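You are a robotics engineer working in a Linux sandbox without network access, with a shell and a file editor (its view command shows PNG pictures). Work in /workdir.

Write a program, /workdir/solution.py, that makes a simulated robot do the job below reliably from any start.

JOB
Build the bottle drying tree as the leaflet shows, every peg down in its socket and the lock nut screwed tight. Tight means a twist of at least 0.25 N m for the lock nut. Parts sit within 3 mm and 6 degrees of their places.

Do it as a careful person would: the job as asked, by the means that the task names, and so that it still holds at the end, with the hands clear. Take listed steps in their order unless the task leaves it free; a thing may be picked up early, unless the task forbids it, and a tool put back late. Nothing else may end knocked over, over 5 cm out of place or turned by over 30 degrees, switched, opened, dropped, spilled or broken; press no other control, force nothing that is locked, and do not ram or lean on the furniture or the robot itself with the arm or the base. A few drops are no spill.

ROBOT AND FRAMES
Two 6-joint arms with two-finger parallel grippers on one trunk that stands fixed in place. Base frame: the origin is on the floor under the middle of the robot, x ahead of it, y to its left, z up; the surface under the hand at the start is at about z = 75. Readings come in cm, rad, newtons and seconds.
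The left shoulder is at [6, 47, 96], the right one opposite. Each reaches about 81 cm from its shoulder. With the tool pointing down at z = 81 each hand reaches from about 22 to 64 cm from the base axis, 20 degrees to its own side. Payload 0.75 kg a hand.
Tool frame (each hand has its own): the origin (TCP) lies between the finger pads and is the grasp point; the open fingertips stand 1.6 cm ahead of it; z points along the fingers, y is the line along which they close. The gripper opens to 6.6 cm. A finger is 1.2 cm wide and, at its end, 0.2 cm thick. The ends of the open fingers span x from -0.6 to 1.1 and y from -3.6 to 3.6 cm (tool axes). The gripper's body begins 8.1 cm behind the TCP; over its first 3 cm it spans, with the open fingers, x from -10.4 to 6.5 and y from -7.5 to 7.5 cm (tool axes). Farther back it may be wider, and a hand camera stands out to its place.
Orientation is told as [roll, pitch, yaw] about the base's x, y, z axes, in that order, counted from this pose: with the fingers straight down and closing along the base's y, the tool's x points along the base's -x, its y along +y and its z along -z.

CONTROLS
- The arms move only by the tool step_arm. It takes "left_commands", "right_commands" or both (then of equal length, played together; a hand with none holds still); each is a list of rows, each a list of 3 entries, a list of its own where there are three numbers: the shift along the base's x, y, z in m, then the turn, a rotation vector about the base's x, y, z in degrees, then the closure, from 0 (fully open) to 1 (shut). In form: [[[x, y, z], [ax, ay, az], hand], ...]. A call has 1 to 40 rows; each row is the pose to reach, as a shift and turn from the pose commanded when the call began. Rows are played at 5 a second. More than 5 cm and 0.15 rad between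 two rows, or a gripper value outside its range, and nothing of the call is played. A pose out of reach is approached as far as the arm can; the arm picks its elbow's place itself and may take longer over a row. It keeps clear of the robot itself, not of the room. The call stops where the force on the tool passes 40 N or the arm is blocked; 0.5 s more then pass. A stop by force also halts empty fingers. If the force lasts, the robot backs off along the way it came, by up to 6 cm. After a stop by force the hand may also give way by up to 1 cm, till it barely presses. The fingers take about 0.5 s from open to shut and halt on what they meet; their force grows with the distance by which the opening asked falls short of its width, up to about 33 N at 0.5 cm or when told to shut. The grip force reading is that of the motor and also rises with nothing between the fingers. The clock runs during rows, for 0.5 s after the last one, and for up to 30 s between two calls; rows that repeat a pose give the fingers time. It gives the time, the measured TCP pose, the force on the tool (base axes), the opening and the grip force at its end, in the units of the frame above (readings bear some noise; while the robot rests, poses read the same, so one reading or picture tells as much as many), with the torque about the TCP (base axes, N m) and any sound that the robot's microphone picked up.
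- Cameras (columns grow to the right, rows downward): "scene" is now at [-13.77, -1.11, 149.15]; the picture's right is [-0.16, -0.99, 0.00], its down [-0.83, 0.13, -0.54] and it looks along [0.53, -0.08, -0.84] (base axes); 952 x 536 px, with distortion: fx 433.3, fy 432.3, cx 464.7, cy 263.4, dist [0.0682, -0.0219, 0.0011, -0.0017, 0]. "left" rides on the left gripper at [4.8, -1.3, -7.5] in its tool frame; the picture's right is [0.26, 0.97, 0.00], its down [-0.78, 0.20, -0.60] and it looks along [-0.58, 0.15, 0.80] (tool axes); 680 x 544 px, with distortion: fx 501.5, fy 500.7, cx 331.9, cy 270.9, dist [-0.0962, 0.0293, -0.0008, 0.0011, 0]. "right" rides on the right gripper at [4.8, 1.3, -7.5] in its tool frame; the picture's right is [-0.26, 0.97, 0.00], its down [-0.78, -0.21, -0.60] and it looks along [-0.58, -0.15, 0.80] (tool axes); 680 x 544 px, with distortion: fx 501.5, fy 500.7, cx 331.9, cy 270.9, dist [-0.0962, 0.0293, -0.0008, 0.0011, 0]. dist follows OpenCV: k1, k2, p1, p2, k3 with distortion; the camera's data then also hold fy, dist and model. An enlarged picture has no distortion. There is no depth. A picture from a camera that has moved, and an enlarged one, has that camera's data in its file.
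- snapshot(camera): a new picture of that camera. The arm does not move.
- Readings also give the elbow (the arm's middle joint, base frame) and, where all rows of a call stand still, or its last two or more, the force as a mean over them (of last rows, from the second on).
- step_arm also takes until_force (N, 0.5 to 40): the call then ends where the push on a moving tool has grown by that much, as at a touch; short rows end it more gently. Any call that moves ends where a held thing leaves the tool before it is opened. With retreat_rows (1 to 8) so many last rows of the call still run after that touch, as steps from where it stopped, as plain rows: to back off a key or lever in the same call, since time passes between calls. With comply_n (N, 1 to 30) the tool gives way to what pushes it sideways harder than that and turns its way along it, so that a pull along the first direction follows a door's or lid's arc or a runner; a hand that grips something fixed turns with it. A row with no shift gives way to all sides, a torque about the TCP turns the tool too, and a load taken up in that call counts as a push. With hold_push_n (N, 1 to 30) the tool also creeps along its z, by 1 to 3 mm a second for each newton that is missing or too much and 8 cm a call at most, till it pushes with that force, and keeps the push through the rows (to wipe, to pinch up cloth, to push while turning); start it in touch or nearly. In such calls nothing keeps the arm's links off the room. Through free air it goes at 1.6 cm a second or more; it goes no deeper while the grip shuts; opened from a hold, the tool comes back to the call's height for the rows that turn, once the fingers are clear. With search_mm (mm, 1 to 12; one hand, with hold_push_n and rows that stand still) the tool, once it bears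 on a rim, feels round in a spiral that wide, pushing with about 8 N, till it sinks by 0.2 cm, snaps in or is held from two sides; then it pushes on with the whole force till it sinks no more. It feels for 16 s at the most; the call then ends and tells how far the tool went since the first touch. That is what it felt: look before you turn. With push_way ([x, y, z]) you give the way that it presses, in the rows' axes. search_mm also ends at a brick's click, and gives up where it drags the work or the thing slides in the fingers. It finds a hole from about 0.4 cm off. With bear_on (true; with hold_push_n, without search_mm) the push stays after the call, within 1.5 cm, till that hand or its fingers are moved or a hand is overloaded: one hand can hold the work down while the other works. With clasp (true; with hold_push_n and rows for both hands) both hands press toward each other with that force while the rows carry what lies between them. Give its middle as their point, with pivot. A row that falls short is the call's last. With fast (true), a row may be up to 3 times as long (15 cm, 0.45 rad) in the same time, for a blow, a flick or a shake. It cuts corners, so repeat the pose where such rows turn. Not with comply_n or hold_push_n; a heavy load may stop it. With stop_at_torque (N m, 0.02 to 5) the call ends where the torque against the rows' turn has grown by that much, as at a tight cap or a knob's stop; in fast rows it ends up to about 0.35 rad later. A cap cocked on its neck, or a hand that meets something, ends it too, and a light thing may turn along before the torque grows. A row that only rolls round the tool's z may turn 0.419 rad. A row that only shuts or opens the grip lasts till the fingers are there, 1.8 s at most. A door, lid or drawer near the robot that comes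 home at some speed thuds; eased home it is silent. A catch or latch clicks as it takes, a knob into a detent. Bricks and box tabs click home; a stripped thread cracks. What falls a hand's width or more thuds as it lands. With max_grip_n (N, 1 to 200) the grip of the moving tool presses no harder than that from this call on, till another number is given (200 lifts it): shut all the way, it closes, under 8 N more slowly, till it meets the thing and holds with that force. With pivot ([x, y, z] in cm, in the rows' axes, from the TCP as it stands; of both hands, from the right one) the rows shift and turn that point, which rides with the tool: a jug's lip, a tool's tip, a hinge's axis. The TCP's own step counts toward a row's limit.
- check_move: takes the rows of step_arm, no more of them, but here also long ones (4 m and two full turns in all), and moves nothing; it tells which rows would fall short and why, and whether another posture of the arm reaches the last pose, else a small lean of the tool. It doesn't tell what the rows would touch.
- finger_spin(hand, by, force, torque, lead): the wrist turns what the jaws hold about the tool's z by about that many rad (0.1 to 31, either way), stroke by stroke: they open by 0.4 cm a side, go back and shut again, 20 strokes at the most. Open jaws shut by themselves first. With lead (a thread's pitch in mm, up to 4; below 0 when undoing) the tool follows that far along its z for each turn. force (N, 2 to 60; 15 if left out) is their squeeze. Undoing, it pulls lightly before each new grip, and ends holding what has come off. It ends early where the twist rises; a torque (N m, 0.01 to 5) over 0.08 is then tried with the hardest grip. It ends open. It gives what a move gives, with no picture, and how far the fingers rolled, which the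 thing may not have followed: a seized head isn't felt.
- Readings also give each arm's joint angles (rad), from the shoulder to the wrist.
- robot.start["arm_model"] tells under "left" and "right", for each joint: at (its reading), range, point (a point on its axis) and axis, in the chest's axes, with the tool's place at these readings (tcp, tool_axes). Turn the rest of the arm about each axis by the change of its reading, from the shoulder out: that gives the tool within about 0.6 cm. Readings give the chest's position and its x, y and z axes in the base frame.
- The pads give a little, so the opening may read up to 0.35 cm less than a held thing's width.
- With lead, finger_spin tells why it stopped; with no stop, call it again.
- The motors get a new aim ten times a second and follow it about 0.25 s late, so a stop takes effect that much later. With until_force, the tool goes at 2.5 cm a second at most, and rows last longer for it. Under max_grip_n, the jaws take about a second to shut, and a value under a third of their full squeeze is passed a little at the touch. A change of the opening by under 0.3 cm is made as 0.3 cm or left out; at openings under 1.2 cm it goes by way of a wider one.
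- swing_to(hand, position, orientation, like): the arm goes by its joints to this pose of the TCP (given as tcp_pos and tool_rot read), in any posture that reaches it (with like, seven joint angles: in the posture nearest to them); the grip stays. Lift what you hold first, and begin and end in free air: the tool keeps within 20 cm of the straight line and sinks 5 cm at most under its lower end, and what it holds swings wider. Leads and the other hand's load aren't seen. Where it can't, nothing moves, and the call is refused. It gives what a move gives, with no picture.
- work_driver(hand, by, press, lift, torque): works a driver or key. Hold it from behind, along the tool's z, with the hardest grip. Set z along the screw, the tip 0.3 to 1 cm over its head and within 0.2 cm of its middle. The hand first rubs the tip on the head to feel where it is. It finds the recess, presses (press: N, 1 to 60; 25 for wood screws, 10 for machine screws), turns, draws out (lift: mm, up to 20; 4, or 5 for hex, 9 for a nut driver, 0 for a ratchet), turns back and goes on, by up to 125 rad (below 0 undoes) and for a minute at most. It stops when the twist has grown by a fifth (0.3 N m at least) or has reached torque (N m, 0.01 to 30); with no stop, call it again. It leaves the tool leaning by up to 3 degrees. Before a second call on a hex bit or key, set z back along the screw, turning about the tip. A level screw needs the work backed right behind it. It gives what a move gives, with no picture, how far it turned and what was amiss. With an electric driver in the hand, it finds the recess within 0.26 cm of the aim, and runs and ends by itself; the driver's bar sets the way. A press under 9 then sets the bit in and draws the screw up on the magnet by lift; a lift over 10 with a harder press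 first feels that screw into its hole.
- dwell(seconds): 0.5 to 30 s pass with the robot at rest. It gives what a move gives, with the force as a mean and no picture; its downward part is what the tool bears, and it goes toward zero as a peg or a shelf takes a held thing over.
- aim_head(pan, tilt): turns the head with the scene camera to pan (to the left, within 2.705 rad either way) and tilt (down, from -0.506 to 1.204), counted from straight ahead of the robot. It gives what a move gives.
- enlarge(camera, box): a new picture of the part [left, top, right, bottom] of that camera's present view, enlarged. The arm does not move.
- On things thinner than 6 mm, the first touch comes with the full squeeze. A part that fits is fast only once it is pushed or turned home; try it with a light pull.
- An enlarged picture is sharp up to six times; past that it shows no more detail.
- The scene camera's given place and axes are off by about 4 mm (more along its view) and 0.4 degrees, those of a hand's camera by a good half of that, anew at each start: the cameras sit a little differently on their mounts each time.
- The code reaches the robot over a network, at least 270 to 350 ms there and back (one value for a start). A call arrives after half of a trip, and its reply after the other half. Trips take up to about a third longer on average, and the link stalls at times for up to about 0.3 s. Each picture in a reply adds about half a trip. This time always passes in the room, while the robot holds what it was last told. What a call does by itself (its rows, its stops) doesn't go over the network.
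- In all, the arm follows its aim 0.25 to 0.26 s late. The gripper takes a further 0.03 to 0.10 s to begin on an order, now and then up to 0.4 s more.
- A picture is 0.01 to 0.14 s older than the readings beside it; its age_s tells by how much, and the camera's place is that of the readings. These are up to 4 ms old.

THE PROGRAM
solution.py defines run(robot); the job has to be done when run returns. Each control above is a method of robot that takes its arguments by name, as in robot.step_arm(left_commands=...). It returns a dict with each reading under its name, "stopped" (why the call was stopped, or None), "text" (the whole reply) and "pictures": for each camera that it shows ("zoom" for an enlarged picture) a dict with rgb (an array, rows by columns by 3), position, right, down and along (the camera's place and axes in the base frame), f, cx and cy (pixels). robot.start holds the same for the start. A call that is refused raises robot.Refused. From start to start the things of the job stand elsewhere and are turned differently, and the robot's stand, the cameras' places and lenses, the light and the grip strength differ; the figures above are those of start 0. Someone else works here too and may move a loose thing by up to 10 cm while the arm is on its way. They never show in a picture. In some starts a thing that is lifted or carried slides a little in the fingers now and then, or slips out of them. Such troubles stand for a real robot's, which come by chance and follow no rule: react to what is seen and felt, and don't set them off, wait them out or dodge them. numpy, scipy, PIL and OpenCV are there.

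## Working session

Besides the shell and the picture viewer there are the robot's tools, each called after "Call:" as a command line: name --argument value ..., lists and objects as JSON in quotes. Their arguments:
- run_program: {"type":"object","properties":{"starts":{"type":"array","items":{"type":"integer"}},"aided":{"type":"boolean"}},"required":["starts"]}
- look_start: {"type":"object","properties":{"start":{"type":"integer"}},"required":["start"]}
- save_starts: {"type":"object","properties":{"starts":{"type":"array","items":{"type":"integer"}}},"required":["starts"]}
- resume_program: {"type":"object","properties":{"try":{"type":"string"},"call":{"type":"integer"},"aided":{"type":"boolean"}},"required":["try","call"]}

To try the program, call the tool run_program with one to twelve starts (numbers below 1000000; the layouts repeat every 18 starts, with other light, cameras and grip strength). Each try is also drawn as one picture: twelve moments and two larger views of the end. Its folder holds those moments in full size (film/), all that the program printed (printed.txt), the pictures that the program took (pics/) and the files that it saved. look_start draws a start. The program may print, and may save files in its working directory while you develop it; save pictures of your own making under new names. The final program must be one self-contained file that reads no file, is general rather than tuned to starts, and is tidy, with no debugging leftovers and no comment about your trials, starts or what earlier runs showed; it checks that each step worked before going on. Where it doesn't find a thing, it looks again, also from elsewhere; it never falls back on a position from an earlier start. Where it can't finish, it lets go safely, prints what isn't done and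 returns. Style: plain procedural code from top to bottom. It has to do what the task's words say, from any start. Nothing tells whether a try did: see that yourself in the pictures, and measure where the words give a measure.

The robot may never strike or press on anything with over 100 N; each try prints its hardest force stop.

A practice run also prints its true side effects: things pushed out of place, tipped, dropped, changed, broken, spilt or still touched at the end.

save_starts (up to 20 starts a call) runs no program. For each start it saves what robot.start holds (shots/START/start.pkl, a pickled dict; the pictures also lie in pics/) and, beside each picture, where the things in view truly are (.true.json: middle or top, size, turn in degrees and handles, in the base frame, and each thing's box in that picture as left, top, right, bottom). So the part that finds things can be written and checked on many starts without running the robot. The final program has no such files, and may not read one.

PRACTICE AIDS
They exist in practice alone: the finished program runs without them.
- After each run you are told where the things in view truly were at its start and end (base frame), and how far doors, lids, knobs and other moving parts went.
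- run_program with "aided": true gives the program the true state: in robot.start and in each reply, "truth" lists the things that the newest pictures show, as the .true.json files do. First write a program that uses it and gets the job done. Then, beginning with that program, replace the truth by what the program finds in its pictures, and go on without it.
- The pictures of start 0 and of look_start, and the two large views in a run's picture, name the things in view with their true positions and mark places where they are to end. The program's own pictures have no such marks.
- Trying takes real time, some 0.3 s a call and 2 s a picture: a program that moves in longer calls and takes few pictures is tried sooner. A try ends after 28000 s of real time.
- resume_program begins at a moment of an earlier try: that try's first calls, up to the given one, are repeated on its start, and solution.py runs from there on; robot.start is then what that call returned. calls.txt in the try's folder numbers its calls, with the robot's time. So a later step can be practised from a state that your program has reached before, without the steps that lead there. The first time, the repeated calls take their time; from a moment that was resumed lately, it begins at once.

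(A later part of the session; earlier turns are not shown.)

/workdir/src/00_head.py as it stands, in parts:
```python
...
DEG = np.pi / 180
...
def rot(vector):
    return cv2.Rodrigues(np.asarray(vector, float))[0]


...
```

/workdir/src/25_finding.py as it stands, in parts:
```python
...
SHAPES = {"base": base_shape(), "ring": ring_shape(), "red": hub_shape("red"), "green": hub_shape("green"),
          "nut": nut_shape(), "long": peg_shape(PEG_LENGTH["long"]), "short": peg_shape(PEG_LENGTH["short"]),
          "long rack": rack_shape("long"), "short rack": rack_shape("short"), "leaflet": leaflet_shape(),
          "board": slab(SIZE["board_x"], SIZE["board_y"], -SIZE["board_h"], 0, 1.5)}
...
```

```bash
cd /workdir && cat src/20_vision.py; cat w/dry.py
```

```text
# ---------------------------------------------------------------- fitting shapes to pictures

def told_pose(picture):
    left, _, right = np.linalg.svd(np.array([picture["right"], picture["down"], picture["along"]]).T)
    return frame(picture["position"], left @ right)


def make_view(job, camera, picture):
    """A picture as seen from the camera's mount, with the solids of the arms that stand in the way."""
    rgb = np.asarray(picture["rgb"])
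    return {"camera": camera, "rgb": rgb,
            "soft": cv2.GaussianBlur(rgb.astype(np.float32), (0, 0), 0.9),
            "focal": np.array([picture["f"], picture.get("fy", picture["f"])]),
            "centre": np.array([picture["cx"], picture["cy"]]),
            "dist": np.array(picture.get("dist", np.zeros(5)), float),
            "screens": np.concatenate([arm_solids(job, arm, camera["parent"] is arm) for arm in job["arms"].values()]),
            "pose": pose_of(job, camera)}


def arm_solids(job, arm, fingers_only):
    tool, _, points = links(arm["hand"], joints_of(job, arm))
    blocks = [place(tool, block) for block in gripper_blocks(arm["hand"], arm["width"])]
    for a, b in zip(points[1:3], points[2:4]):
        blocks.append(np.vstack([circle(end, unit(b - a), 4, 6) for end in (a, b)]))
    return np.array([hull(block) for block in (blocks[:2] if fingers_only else blocks)])


def project(view, points):
    """The points' pixels and depths."""
    local = place(inv(view["pose"]), np.atleast_2d(points))
    depth = np.maximum(local[:, 2], 1e-3)
    x, y = np.clip(local[:, :2] / depth[:, None], -1.8, 1.8).T
    k1, k2, p1, p2, k3 = view["dist"]
    r2 = x * x + y * y
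    gain = 1 + k1 * r2 + k2 * r2 ** 2 + k3 * r2 ** 3
    bent = np.c_[x * gain + 2 * p1 * x * y + p2 * (r2 + 2 * x * x), y * gain + 2 * p2 * x * y + p1 * (r2 + 2 * y * y)]
    return bent * view["focal"] + view["centre"], depth


def sight_line(view, pixel):
    matrix = np.array([[view["focal"][0], 0, view["centre"][0]], [0, view["focal"][1], view["centre"][1]], Z])
    flat = cv2.undistortPoints(np.array([[pixel]], float), matrix, view["dist"])[0, 0]
    return view["pose"][:3, :3] @ unit([*flat, 1])


def at_height(view, pixel, z):
    eye, way = view["pose"][:3, 3], sight_line(view, pixel)
    return eye + way * (z - eye[2]) / way[2]


def inside(view, pixels, border=4):
    return np.all((pixels > border) & (pixels < np.array(view["rgb"].shape[1::-1]) - 1 - border), axis=-1)


def hidden(points, eye, solids):
    """Which points have a solid between them and the eye."""
    near = np.einsum("spk,nk->snp", solids[..., :3], points) + solids[:, None, :, 3] + 0.02
    far = (solids[..., :3] @ eye + solids[..., 3] + 0.02)[:, None]
    cross = near / np.where(np.abs(near - far) < 1e-9, 1e-9, near - far)
    enter = np.where(near > far, cross, 0).max(2, initial=0)
    leave = np.where(near <= far, cross, 1).min(2, initial=1)
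    return np.any(enter < leave, axis=0)


def outline(view, shape, pose, keep=slice(None)):
    """A shape's edge samples in the view: points, pixels, normals, depths and lengths in pixels."""
    edges = shape["edges"][keep]
    points, along, radius = place(pose, edges[:, :3]), edges[:, 3:6] @ pose[:3, :3].T, edges[:, 6:7]
    to_eye = view["pose"][:3, 3] - points
    to_eye -= along * np.sum(to_eye * along, 1, keepdims=True)
    reach = np.linalg.norm(to_eye, axis=1, keepdims=True) + 1e-9
    cosine = np.minimum(np.abs(radius) / reach, 1)
    points = points + (np.abs(radius) * cosine * to_eye + radius * np.sqrt(1 - cosine ** 2) * np.cross(along, to_eye)) / reach
    pixels, depth = project(view, points)
    run = (project(view, points + 0.01 * along)[0] - pixels) * 100
    length = np.linalg.norm(run, axis=1) + 1e-9
    return points, pixels, run[:, ::-1] * [1, -1] / length[:, None], depth, length * edges[:, 7]


def in_front(job, view, thing):
    """The solids that may hide some of the thing: its own, the arms' and those of things in line with it."""
    eye, solids, cones = view["pose"][:3, 3], [view["screens"]], []
    others = [thing] + [other for other in job["things"] if other is not thing]
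    if thing["parent"] is not None and "shape" in thing["parent"]:
        others.append(thing["parent"])
    for other in others:
        pose, points = pose_of(job, other), other["shape"]["edges"][:, :3]
        middle, size = place(pose, points.mean(0)) - eye, np.linalg.norm(points - points.mean(0), axis=1).max() + 1
        cones.append((middle, np.arcsin(min(1, size / norm(middle)))))
        if angle(middle, cones[0][0]) < cones[-1][1] + cones[0][1]:
            solids.append(moved(other["shape"], pose)["solids"])
    return np.concatenate(solids)


def shown(job, view, thing):
    """The numbers of the thing's edge samples that the view shows; black doesn't show before the black arms."""
    points, pixels, _, depth, _ = outline(view, thing["shape"], pose_of(job, thing))
    keep, eye = np.flatnonzero(inside(view, pixels) & (depth > 2)), view["pose"][:3, 3]
    if COLOUR.get(thing["kind"]) == "black":
        inner = np.linalg.norm(thing["shape"]["edges"][keep, :2], axis=1) < 1.5
        keep = keep[inner & (thing["shape"]["edges"][keep, 6] == 0) | ~hidden(3 * points[keep] - 2 * eye, eye, view["screens"])]
    return keep[~hidden(points[keep], eye, in_front(job, view, thing))] if len(keep) else keep


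def pixel_pull(view, points, pixels, ways, depth):
    """How far each pixel goes along its way as its point is moved by a screw."""
    pull = np.c_[ways * view["focal"], -np.sum(ways * (pixels - view["centre"]), 1)] / depth[:, None]
    pull = pull @ view["pose"][:3, :3].T
    return np.c_[pull, np.cross(points, pull)]


def sample(image, pixels):
    pixels = pixels.astype(np.float32)
    return cv2.remap(image, pixels[..., 0], pixels[..., 1], cv2.INTER_LINEAR, borderMode=cv2.BORDER_REPLICATE)


def seek_edges(view, pixels, normals, spread):
    """For each sample: how far along its normal the likeliest edge lies, and how clear it is (0 to 1)."""
    half = int(2.5 * spread) + 3
    steps = np.arange(-half, half + 1.0)
    line = pixels[:, None] + steps[:, None] * normals[:, None]
    across = (normals[:, ::-1] * [1.5, -1.5])[:, None]
    middle, before, after = (sample(view["soft"], line + side * across) for side in (0, -1, 1))
    light = cv2.blur(middle.mean(2), (9, 1))[:, 1:-1] + 25
    profile = (middle + before + after) / 3
    slope = np.linalg.norm(profile[:, 2:] - profile[:, :-2], axis=2) / light
    slant = np.linalg.norm(after - before, axis=2)[:, 1:-1] / light
    centre, left, right = slope[:, 1:-1], slope[:, :-2], slope[:, 2:]
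    clear = np.clip(centre - 0.8 * slant[:, 1:-1] - 0.03, 0, None)
    clear = np.where((centre >= left) & (centre > right), clear / (clear + 0.1), 0)
    best = np.argmax(clear * np.exp(-0.5 * (steps[2:-2] / spread) ** 2), axis=1)
    at = np.arange(len(best)), best
    shift = 0.5 * (right[at] - left[at]) / np.maximum(2 * centre[at] - left[at] - right[at], 1e-6)
    return steps[2:-2][best] + np.clip(shift, -0.5, 0.5), clear[at]


def edge_maps(view):
    """For eight directions of an edge's normal, how much each pixel looks like such an edge; at half size."""
    if "maps" not in view:
        light = cv2.blur(view["soft"].mean(2), (9, 9))[..., None] + 25
        du, dv = (cv2.Sobel(view["soft"], -1, *order, scale=0.25) / light for order in ((1, 0), (0, 1)))
        uu, uv, vv = (du * du).sum(2), (du * dv).sum(2), (dv * dv).sum(2)
        maps = []
        for turn in np.arange(8) * np.pi / 8:
            c, s = np.float32(np.cos(turn)), np.float32(np.sin(turn))
            across = np.sqrt(np.maximum(c * c * uu + 2 * c * s * uv + s * s * vv, 0))
            along = np.sqrt(np.maximum(uu + vv - across ** 2, 0))
            edge = (across - 1.5 * along).clip(-0.1, None) / (across + along + 0.15)
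            maps.append(cv2.GaussianBlur(edge, (0, 0), 1.8)[::2, ::2])
        view["maps"] = np.array(maps)
    return view["maps"]


def follow(job, views):
    for view in views:
        view["pose"] = pose_of(job, view["camera"])


def search(job, view, things, cov):
    """Tries the things' outlines wherever the doubt lets them be, and moves the belief to the best place.

    Gives the score there and the doubt that is left."""
    samples = []
    for thing in things:
        points, pixels, normals, depth, length = outline(view, thing["shape"], pose_of(job, thing), shown(job, view, thing))
        motion = screws(job, thing) - screws(job, view["camera"])
        pulls = np.stack([pixel_pull(view, points, pixels, way + 0 * pixels, depth) @ motion for way in np.eye(2)], 1)
        samples.append((pixels, normals, length, pulls))
    pixels, normals, length, pulls = (np.concatenate(part) for part in zip(*samples))
    if len(pixels) < 8:
        return 0.0, cov
    few = np.searchsorted(np.cumsum(length), (np.arange(200) + 0.5) / 200 * length.sum())
    pixels, normals, pulls = pixels[few], normals[few], pulls[few]
    spread = pulls @ np.linalg.cholesky(cov)
    common, own = spread.mean(0), spread - spread.mean(0)
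    wander = common @ common.T + 4 * np.eye(2)
    reach = int(min(1.6 * np.sqrt(np.linalg.eigvalsh(wander)[1]), 70))
    bend = np.sqrt(np.mean(np.sum(np.einsum("nk,nkm->nm", normals, own) ** 2, 1)))
    draws = np.random.default_rng(0).normal(size=(int(min(1 + bend ** 3 / 4, 200)), own.shape[2]))
    draws[0] = 0
    shifts = 2 * np.stack(np.mgrid[-reach:reach + 1, -reach:reach + 1][::-1], -1)
    odds = np.float32(-0.004 * np.einsum("vui,ij,vuj->vu", shifts, np.linalg.inv(wander), shifts))
    maps = np.pad(edge_maps(view), ((0, 0), (reach, reach), (reach, reach)))
    bins = np.round(np.arctan2(normals[:, 1], normals[:, 0]) * 8 / np.pi).astype(int) % 8
    best, gaps = -1.0, None
    for draw in draws:
        bent, scores = pixels + own @ draw, np.zeros_like(odds)
        seen = inside(view, bent, 1)
        for (u, v), way in zip(np.round(bent[seen] / 2).astype(int), bins[seen]):
            scores += maps[way, v:v + 2 * reach + 1, u:u + 2 * reach + 1]
        scores = scores / len(bins) + odds
        if scores.max() > best:
            best, gaps = float(scores.max()), bent - pixels + shifts.reshape(-1, 2)[scores.argmax()]
    rows = np.einsum("nk,nkm->nm", normals, pulls) / 20
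    gain = np.linalg.solve(rows @ cov @ rows.T + np.eye(len(rows)), rows @ cov).T
    job["mean"] = job["mean"] + gain @ np.sum(gaps * normals, 1) / 20
    cov = cov - gain @ rows @ cov
    return best, (cov + cov.T) / 2


def refine(job, views, things, prior):
    """Draws the things' edges onto the nearest ones in the views; gives the doubt that is left.

    Each thing gets its "seen", the length of its edges in view, and its "match", the share of them that were met."""
    stiff = np.linalg.inv(job["cov"])
    for turn, spread in enumerate((5, 4, 3, 2, 1.5, 1.2)):
        follow(job, views)
        if turn % 3 == 0:
            pairs = [(view, thing, keep) for view in views for thing in things for keep in [shown(job, view, thing)] if len(keep)]
        terms = []
        for view, thing, keep in pairs:
            points, pixels, normals, depth, length = outline(view, thing["shape"], pose_of(job, thing), keep)
            terms.append((screws(job, thing) - screws(job, view["camera"]), pixel_pull(view, points, pixels, normals, depth),
                          length, *seek_edges(view, pixels, normals, spread)))
        step = np.zeros(len(prior))
        for _ in range(4):
            total, pull = stiff.copy(), stiff @ (prior - job["mean"])
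            for motion, rows, length, gap, clear in terms:
                miss = (gap - rows @ (motion @ step)) / (0.6 * spread)
                trust = clear * np.minimum(length / 15, 1) / (1 + miss ** 2) ** 2 / (0.6 * spread) ** 2
                total += motion.T @ (rows.T @ (rows * trust[:, None])) @ motion
                pull += motion.T @ (rows.T @ (gap * trust))
            step = np.linalg.solve(total, pull)
        job["mean"] = job["mean"] + step
    for thing in things:
        mine = [term[2:] for term, pair in zip(terms, pairs) if pair[1] is thing]
        thing["seen"] = sum(length.sum() for length, _, _ in mine)
        met = sum(length @ (np.minimum(clear * 2, 1) * (np.abs(gap) < 1.8)) for length, gap, clear in mine)
        thing["match"] = met / max(thing["seen"], 1)
    cov = np.linalg.inv(total)
    return (cov + cov.T) / 2


def agreement(things):
    return sum(thing["match"] * thing["seen"] for thing in things) / max(1, sum(thing["seen"] for thing in things))


def fit(job, views, groups, start=None):
    """Finds the belief under which the edges of the things meet those in the views.

    The groups of things are searched for one after the other. The filter stays as it is till the result is adopted."""
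    prior, cov = job["mean"], job["cov"]
    job["mean"] = prior if start is None else start
    for view in views:
        for group in groups:
            follow(job, views)
            cov = search(job, view, group, cov)[1]
    cov = refine(job, views, [thing for group in groups for thing in group], prior)
    mean, job["mean"] = job["mean"], prior
    follow(job, views)
    return {"mean": mean, "cov": cov, "surprise": (mean - prior) @ np.linalg.solve(job["cov"], mean - prior)}


def adopt(job, result):
    job["mean"], job["cov"] = result["mean"], result["cov"]
# dry.py n.. : whole sequence on an ideal robot
exec(open('w/dev.py').read())
friction_lag=lambda *a:0; give=lambda *a:0
import traceback
V=os.environ.get('V'); OUT=[]
def log(*a):
    OUT.append(' '.join(map(str,a)))
    if V: print(*a)
def play(job,arm,aims,**k):
    n=0
    for a,b in zip([arm['aim'],*aims],aims):
        s=twist_to(forward(arm['hand'],a),forward(arm['hand'],b)); n+=int(max(norm(s[:3])/4.4,norm(s[3:])/0.135))+1
    bad=[b for b in aims if np.any(b<LOWEST-0.12) or np.any(b>HIGHEST+0.12)]
    if bad: log('LIMIT',arm['hand'],bad[0])
    o=other_arm(job,arm); B=arm_points(o['hand'],joints_of(job,o)); g=min(cdist(arm_points(arm['hand'],a+joint_error(job,arm)),B).min() for a in aims)-8
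    if g<1.5 and not (OUT and OUT[-1].startswith('<')): log('<%s %.1f %s>'%(arm['hand'],g,'/'.join(f.name for f in traceback.extract_stack()[-6:-2] if f.name not in('g','travel','glide'))))
    job['time']+=n/5+0.9; arm['aim']=aims[-1]; arm['read']=aims[-1].copy()
    if arm['closure']<1: arm['width']=OPENING*(1-arm['closure'])
    elif held_by(job,arm) is None:
        p=place(pose_of(job,arm),PAD); c=[(np.min(np.linalg.norm(moved(t['shape'],pose_of(job,t))['balls'][:,:3]-p,axis=1))+3*(t['kind']=='base' and job['nut']['placed']),t['kind']) for t in job['things'] if is_part(t)]
        arm['width']=WIDTH[min(c)[1]]-0.1
    job['reply']={'stopped':None,'left_moment':[0,0,0],'right_moment':[0,0,0]}
def observe(job,names,*a,**k): job['time']+=0.5*len(names); job['pics']+=len(names); return True
def slip_on(job,arm,part,yaw): hover(job,arm,part,on_post(job,20,yaw)); return True
_bear=bear
def bear(job,arm,poses,*a,**k):
    _bear(job,arm,poses,*a,**k)
    if job['nut']['placed'] and arm['closure']==1:
        h=nut_height(job)-0.2*len(poses)*3.75/360; job['nut']['anchor']=frame(max(h,21.8)*Z); job['strokes']+=len(poses)/32; job['reply'][arm['hand']+'_moment']=[0,0,0.5*(h<21.8)]
_put=put_nut
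on_stud=lambda *a:True
def wrapf(name,after):
    f=globals()[name]
    def g(job,*a,**k):
        t=time.process_time(); r=f(job,*a,**k); log(after(job,r,*a,**k)+(' (%.0fs)'%(time.process_time()-t) if time.process_time()-t>1.5 else '')); return r
    globals()[name]=g
def _g(job,part,grip): P=pose_of(job,part); return part['kind']
def _d(job,arm,kind,grip): r,y,low=way_down(job,surroundings(job,arm),kind,grip); return ' >a%.0f fall%.1f'%(heading((on_post(job,0,y)@grip)[:3,2])/DEG,low-stack_top(job))
wrapf('plan_sleeve',lambda job,r,arm,kind:_g(job,*r))
wrapf('plan_peg',lambda job,r,*a:'p%.0f'%(angle(r[1][:3,2],-Z)/DEG))
wrapf('plan_nut',lambda job,r,*a:r[0]['hand']+' '+_g(job,*r[1:]))
wrapf('plan_turn',lambda job,r,arm,turn:'none' if r is None else 'T')
_swr=swing_round
def swing_round(job,arm,turn,shift):
    _swr(job,arm,turn,shift); attach(job,job['base'],job['board'],frame(shift)@on_post(job,0,turn*{9:.8,15:.7,22:.55}[round(stack_top(job))]),doubt(.1,.1))
def find_turn(job,start,turn): pass
wrapf('plan_strokes',lambda job,r:'%s t%.0f'%(r[0]['hand'],r[1]/DEG))
_sr=show_ring
def show_ring(job,arm,ring):
    _sr(job,arm,ring); P=pose_of(job,ring); log('show%.0f'%(angle(P[:3,2],job['overview']['pose'][:3,3]-P[:3,3])/DEG)+('' if P[2,3]>90 else '!!'))
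_rest=rest_pose
_tr=travel
def travel(job,arm,goal,may_ask=True):
    if not may_ask and norm(twist_to(goal,rest_pose(arm['hand'])))<0.01: log('(ask %s)'%arm['hand'])
    return _tr(job,arm,goal,may_ask)
def dry(n,shift=None):
    job=loadfit('jobs',n)[0]; job.update(time=0,pics=0,strokes=0,tight=False); OUT.clear(); t0=time.time()
    for a in job['arms'].values(): a['aim']=a['read'].copy(); a['calibrated']=False; a['aim_known']=True
    if shift: shift(job)
    try:
        while not job['tight']: next_step(job,False)
        leave(job)
    except Trouble as e: log('TROUBLE',e,'at',progress(job))
    print(n,'sim %.0f pics %d strokes %d cpu %.0f'%(job['time'],job['pics'],job['strokes'],time.time()-t0),'|',' '.join(OUT),flush=True); return job
if __name__=='__main__' and sys.argv[0].endswith('dry.py'):
    for n in map(int,sys.argv[1:]): dry(n)
```

```bash
cd /workdir && cp -r src bak/src_h && export OMP_NUM_THREADS=1 && cat w/dev.py w/sub.py && (time python w/dry.py 0 2 > w/dry_before.txt) 2>&1 | grep real; cat w/dry_before.txt; python - <<'E'
exec(open('w/dev.py').read())
for kind,roll in (('red',45),('nut',0)):
    b=SHAPES[kind]['balls']; e=SHAPES[kind]['edges']; e=e[e[:,6]==0][:,:3]
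    c=b[:,:3].mean(0)
    hs=[(t,(c@(R:=rot(Y*t*DEG)@rot(Z*roll*DEG)).T)[2]-(e@R.T)[:,2].min()) for t in range(0,181)]
    print(kind,c.round(2),[(hs[i][0],round(hs[i][1],2)) for i in range(1,180) if hs[i][1]<hs[i-1][1] and hs[i][1]<hs[i+1][1]], [(t,round(h,2)) for t,h in hs[::15]])
E
```

```text
import glob,json,pickle,sys,time,os
from PIL import Image
for _f in sorted(glob.glob('/workdir/src/[0-9]*.py')): exec(compile(open(_f).read(),_f,'exec'))
np.set_printoptions(precision=2,suppress=True,linewidth=200)
def loadpic(path):
    path=path[:-4] if path.endswith('.png') else path
    d=json.load(open(path+'.json')); d['rgb']=np.array(Image.open(path+'.png').convert('RGB')); return d
class Fake:
    def __init__(s,n): s.start=pickle.load(open(f'/workdir/shots/{n%18}/start.pkl','rb'))
def survey_job(run,n):
    job=new_job(Fake(n)); fs=sorted(glob.glob(f'/workdir/runs/{run}_start{n}/pics/*.png'))[3:]
    for h,arm in job['arms'].items(): arm['read']=backward(h,frame([28,-58*SIDE[h],108],tool_axes(-0.4*SIDE[h],0)))
    P=[loadpic(f) for f in fs[:4]]; cam=job['cameras']['scene']; cam['anchor']=told_pose(P[0])
    V=[make_view(job,cam,p) for p in P]; job['overview']=V[0]
    return job,V
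def truth(n): return json.load(open(f'/workdir/shots/{n%18}/pics/000_scene.true.json'))['things']
def overlay(job,view,things,sc=1,crop=False):
    follow(job,[view])
    im=cv2.resize(view['rgb'],None,fx=sc,fy=sc,interpolation=cv2.INTER_CUBIC); allp=[]
    for t in things:
        k=shown(job,view,t)
        if len(k)==0: continue
        P,uv,n,d,l=outline(view,t['shape'],pose_of(job,t),k); gap,cl=seek_edges(view,uv,n,1.2); allp.append(uv)
        for (u,v),g,c in zip(uv,gap,cl):
            cv2.circle(im,(int((u+.5)*sc*16-8),int((v+.5)*sc*16-8)),18,(0,255,0) if abs(g)<1.8 and c>.25 else (0,200,255),-1,cv2.LINE_AA,4)
    if crop and allp:
        a=np.vstack(allp)*sc; lo=np.maximum(a.min(0)-25,0).astype(int); hi=(a.max(0)+25).astype(int); im=im[lo[1]:hi[1],lo[0]:hi[0]]
    return im
def sheet(ims,path,cols=3,cell=None):
    if cell:
        ims=[cv2.resize(i,None,fx=min(cell/i.shape[1],cell/i.shape[0]),fy=min(cell/i.shape[1],cell/i.shape[0]),interpolation=cv2.INTER_AREA) for i in ims]
    w=max(i.shape[1] for i in ims);h=max(i.shape[0] for i in ims)
    M=np.zeros((h*((len(ims)+cols-1)//cols),w*cols,3),np.uint8)
    for k,i in enumerate(ims): M[k//cols*h:k//cols*h+i.shape[0],k%cols*w:k%cols*w+i.shape[1]]=i
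    Image.fromarray(M).save(path)
POST={0:(47,-10.4),2:(57,-5.4),6:(57,-5.4),3:(47,-15.4),16:(47,-15.4),8:(52,-5.4),11:(52,-5.4),17:(52,-5.4),9:(47,-.4),12:(52,-.4)}
def post(n): return np.array([*POST.get(n%18,(47,-5.4)),76.2])
def loadfit(run,n):
    job,views,groups=pickle.load(open(f'/workdir/runs/{run}/f{n:03d}.pkl','rb'))
    job.setdefault('all',job['things'])
    for t in job['all']: t['shape']=SHAPES[t['kind']]; t.setdefault('placed',False); t.setdefault('lost',False)
    for v in views:
        if v['rgb'].ndim<3: v['rgb']=cv2.imdecode(v['rgb'],1)
        v['soft']=cv2.GaussianBlur(v['rgb'].astype(np.float32),(0,0),0.9)
    return job,views,groups
def sub(f,a,b,n=1):
    f='/workdir/'+f; s=open(f).read(); assert a in s,(f,a); assert n==0 or s.count(a)==n,(f,a,s.count(a)); open(f,'w').write(s.replace(a,b))
real	0m30.372s
0 sim 1997 pics 235 strokes 18 cpu 15 | ring show14 (ask left) red T p0 T p0 T p0 T p0 ring show15 (ask left) green T p5 T p5 T p10 T T p15 ring show19 red T p0 T T p0 T T p0 T T p0 right nut <right 0.2 dry/next_step/put_nut/go> (ask right) <right 0.9 > (ask left) right t40
2 sim 2021 pics 237 strokes 18 cpu 15 | ring show14 red T p5 T p5 T T p10 T p15 ring show15 (ask left) green T p20 T p20 T p25 T T p30 ring show15 red T p10 T T p10 T T p10 T T p10 right nut <right 0.1 dry/next_step/put_nut/go> (ask right) <right 0.6 > (ask left) right t40
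red [-0.    0.    2.11] [(63, np.float64(3.13)), (132, np.float64(3.14))] [(0, np.float64(2.06)), (15, np.float64(2.5)), (30, np.float64(2.9)), (45, np.float64(3.13)), (60, np.float64(3.15)), (75, np.float64(3.46)), (90, np.float64(3.7)), (105, np.float64(3.7)), (120, np.float64(3.47)), (135, np.float64(3.16)), (150, np.float64(3.13)), (165, np.float64(2.9)), (180, np.float64(2.46))]
nut [-0.    0.    1.65] [(71, np.float64(2.12))] [(0, np.float64(1.65)), (15, np.float64(2.02)), (30, np.float64(2.26)), (45, np.float64(2.35)), (60, np.float64(2.27)), (75, np.float64(2.17)), (90, np.float64(2.25)), (105, np.float64(2.44)), (120, np.float64(2.46)), (135, np.float64(2.31)), (150, np.float64(2.12)), (165, np.float64(1.78)), (180, np.float64(1.32))]
```

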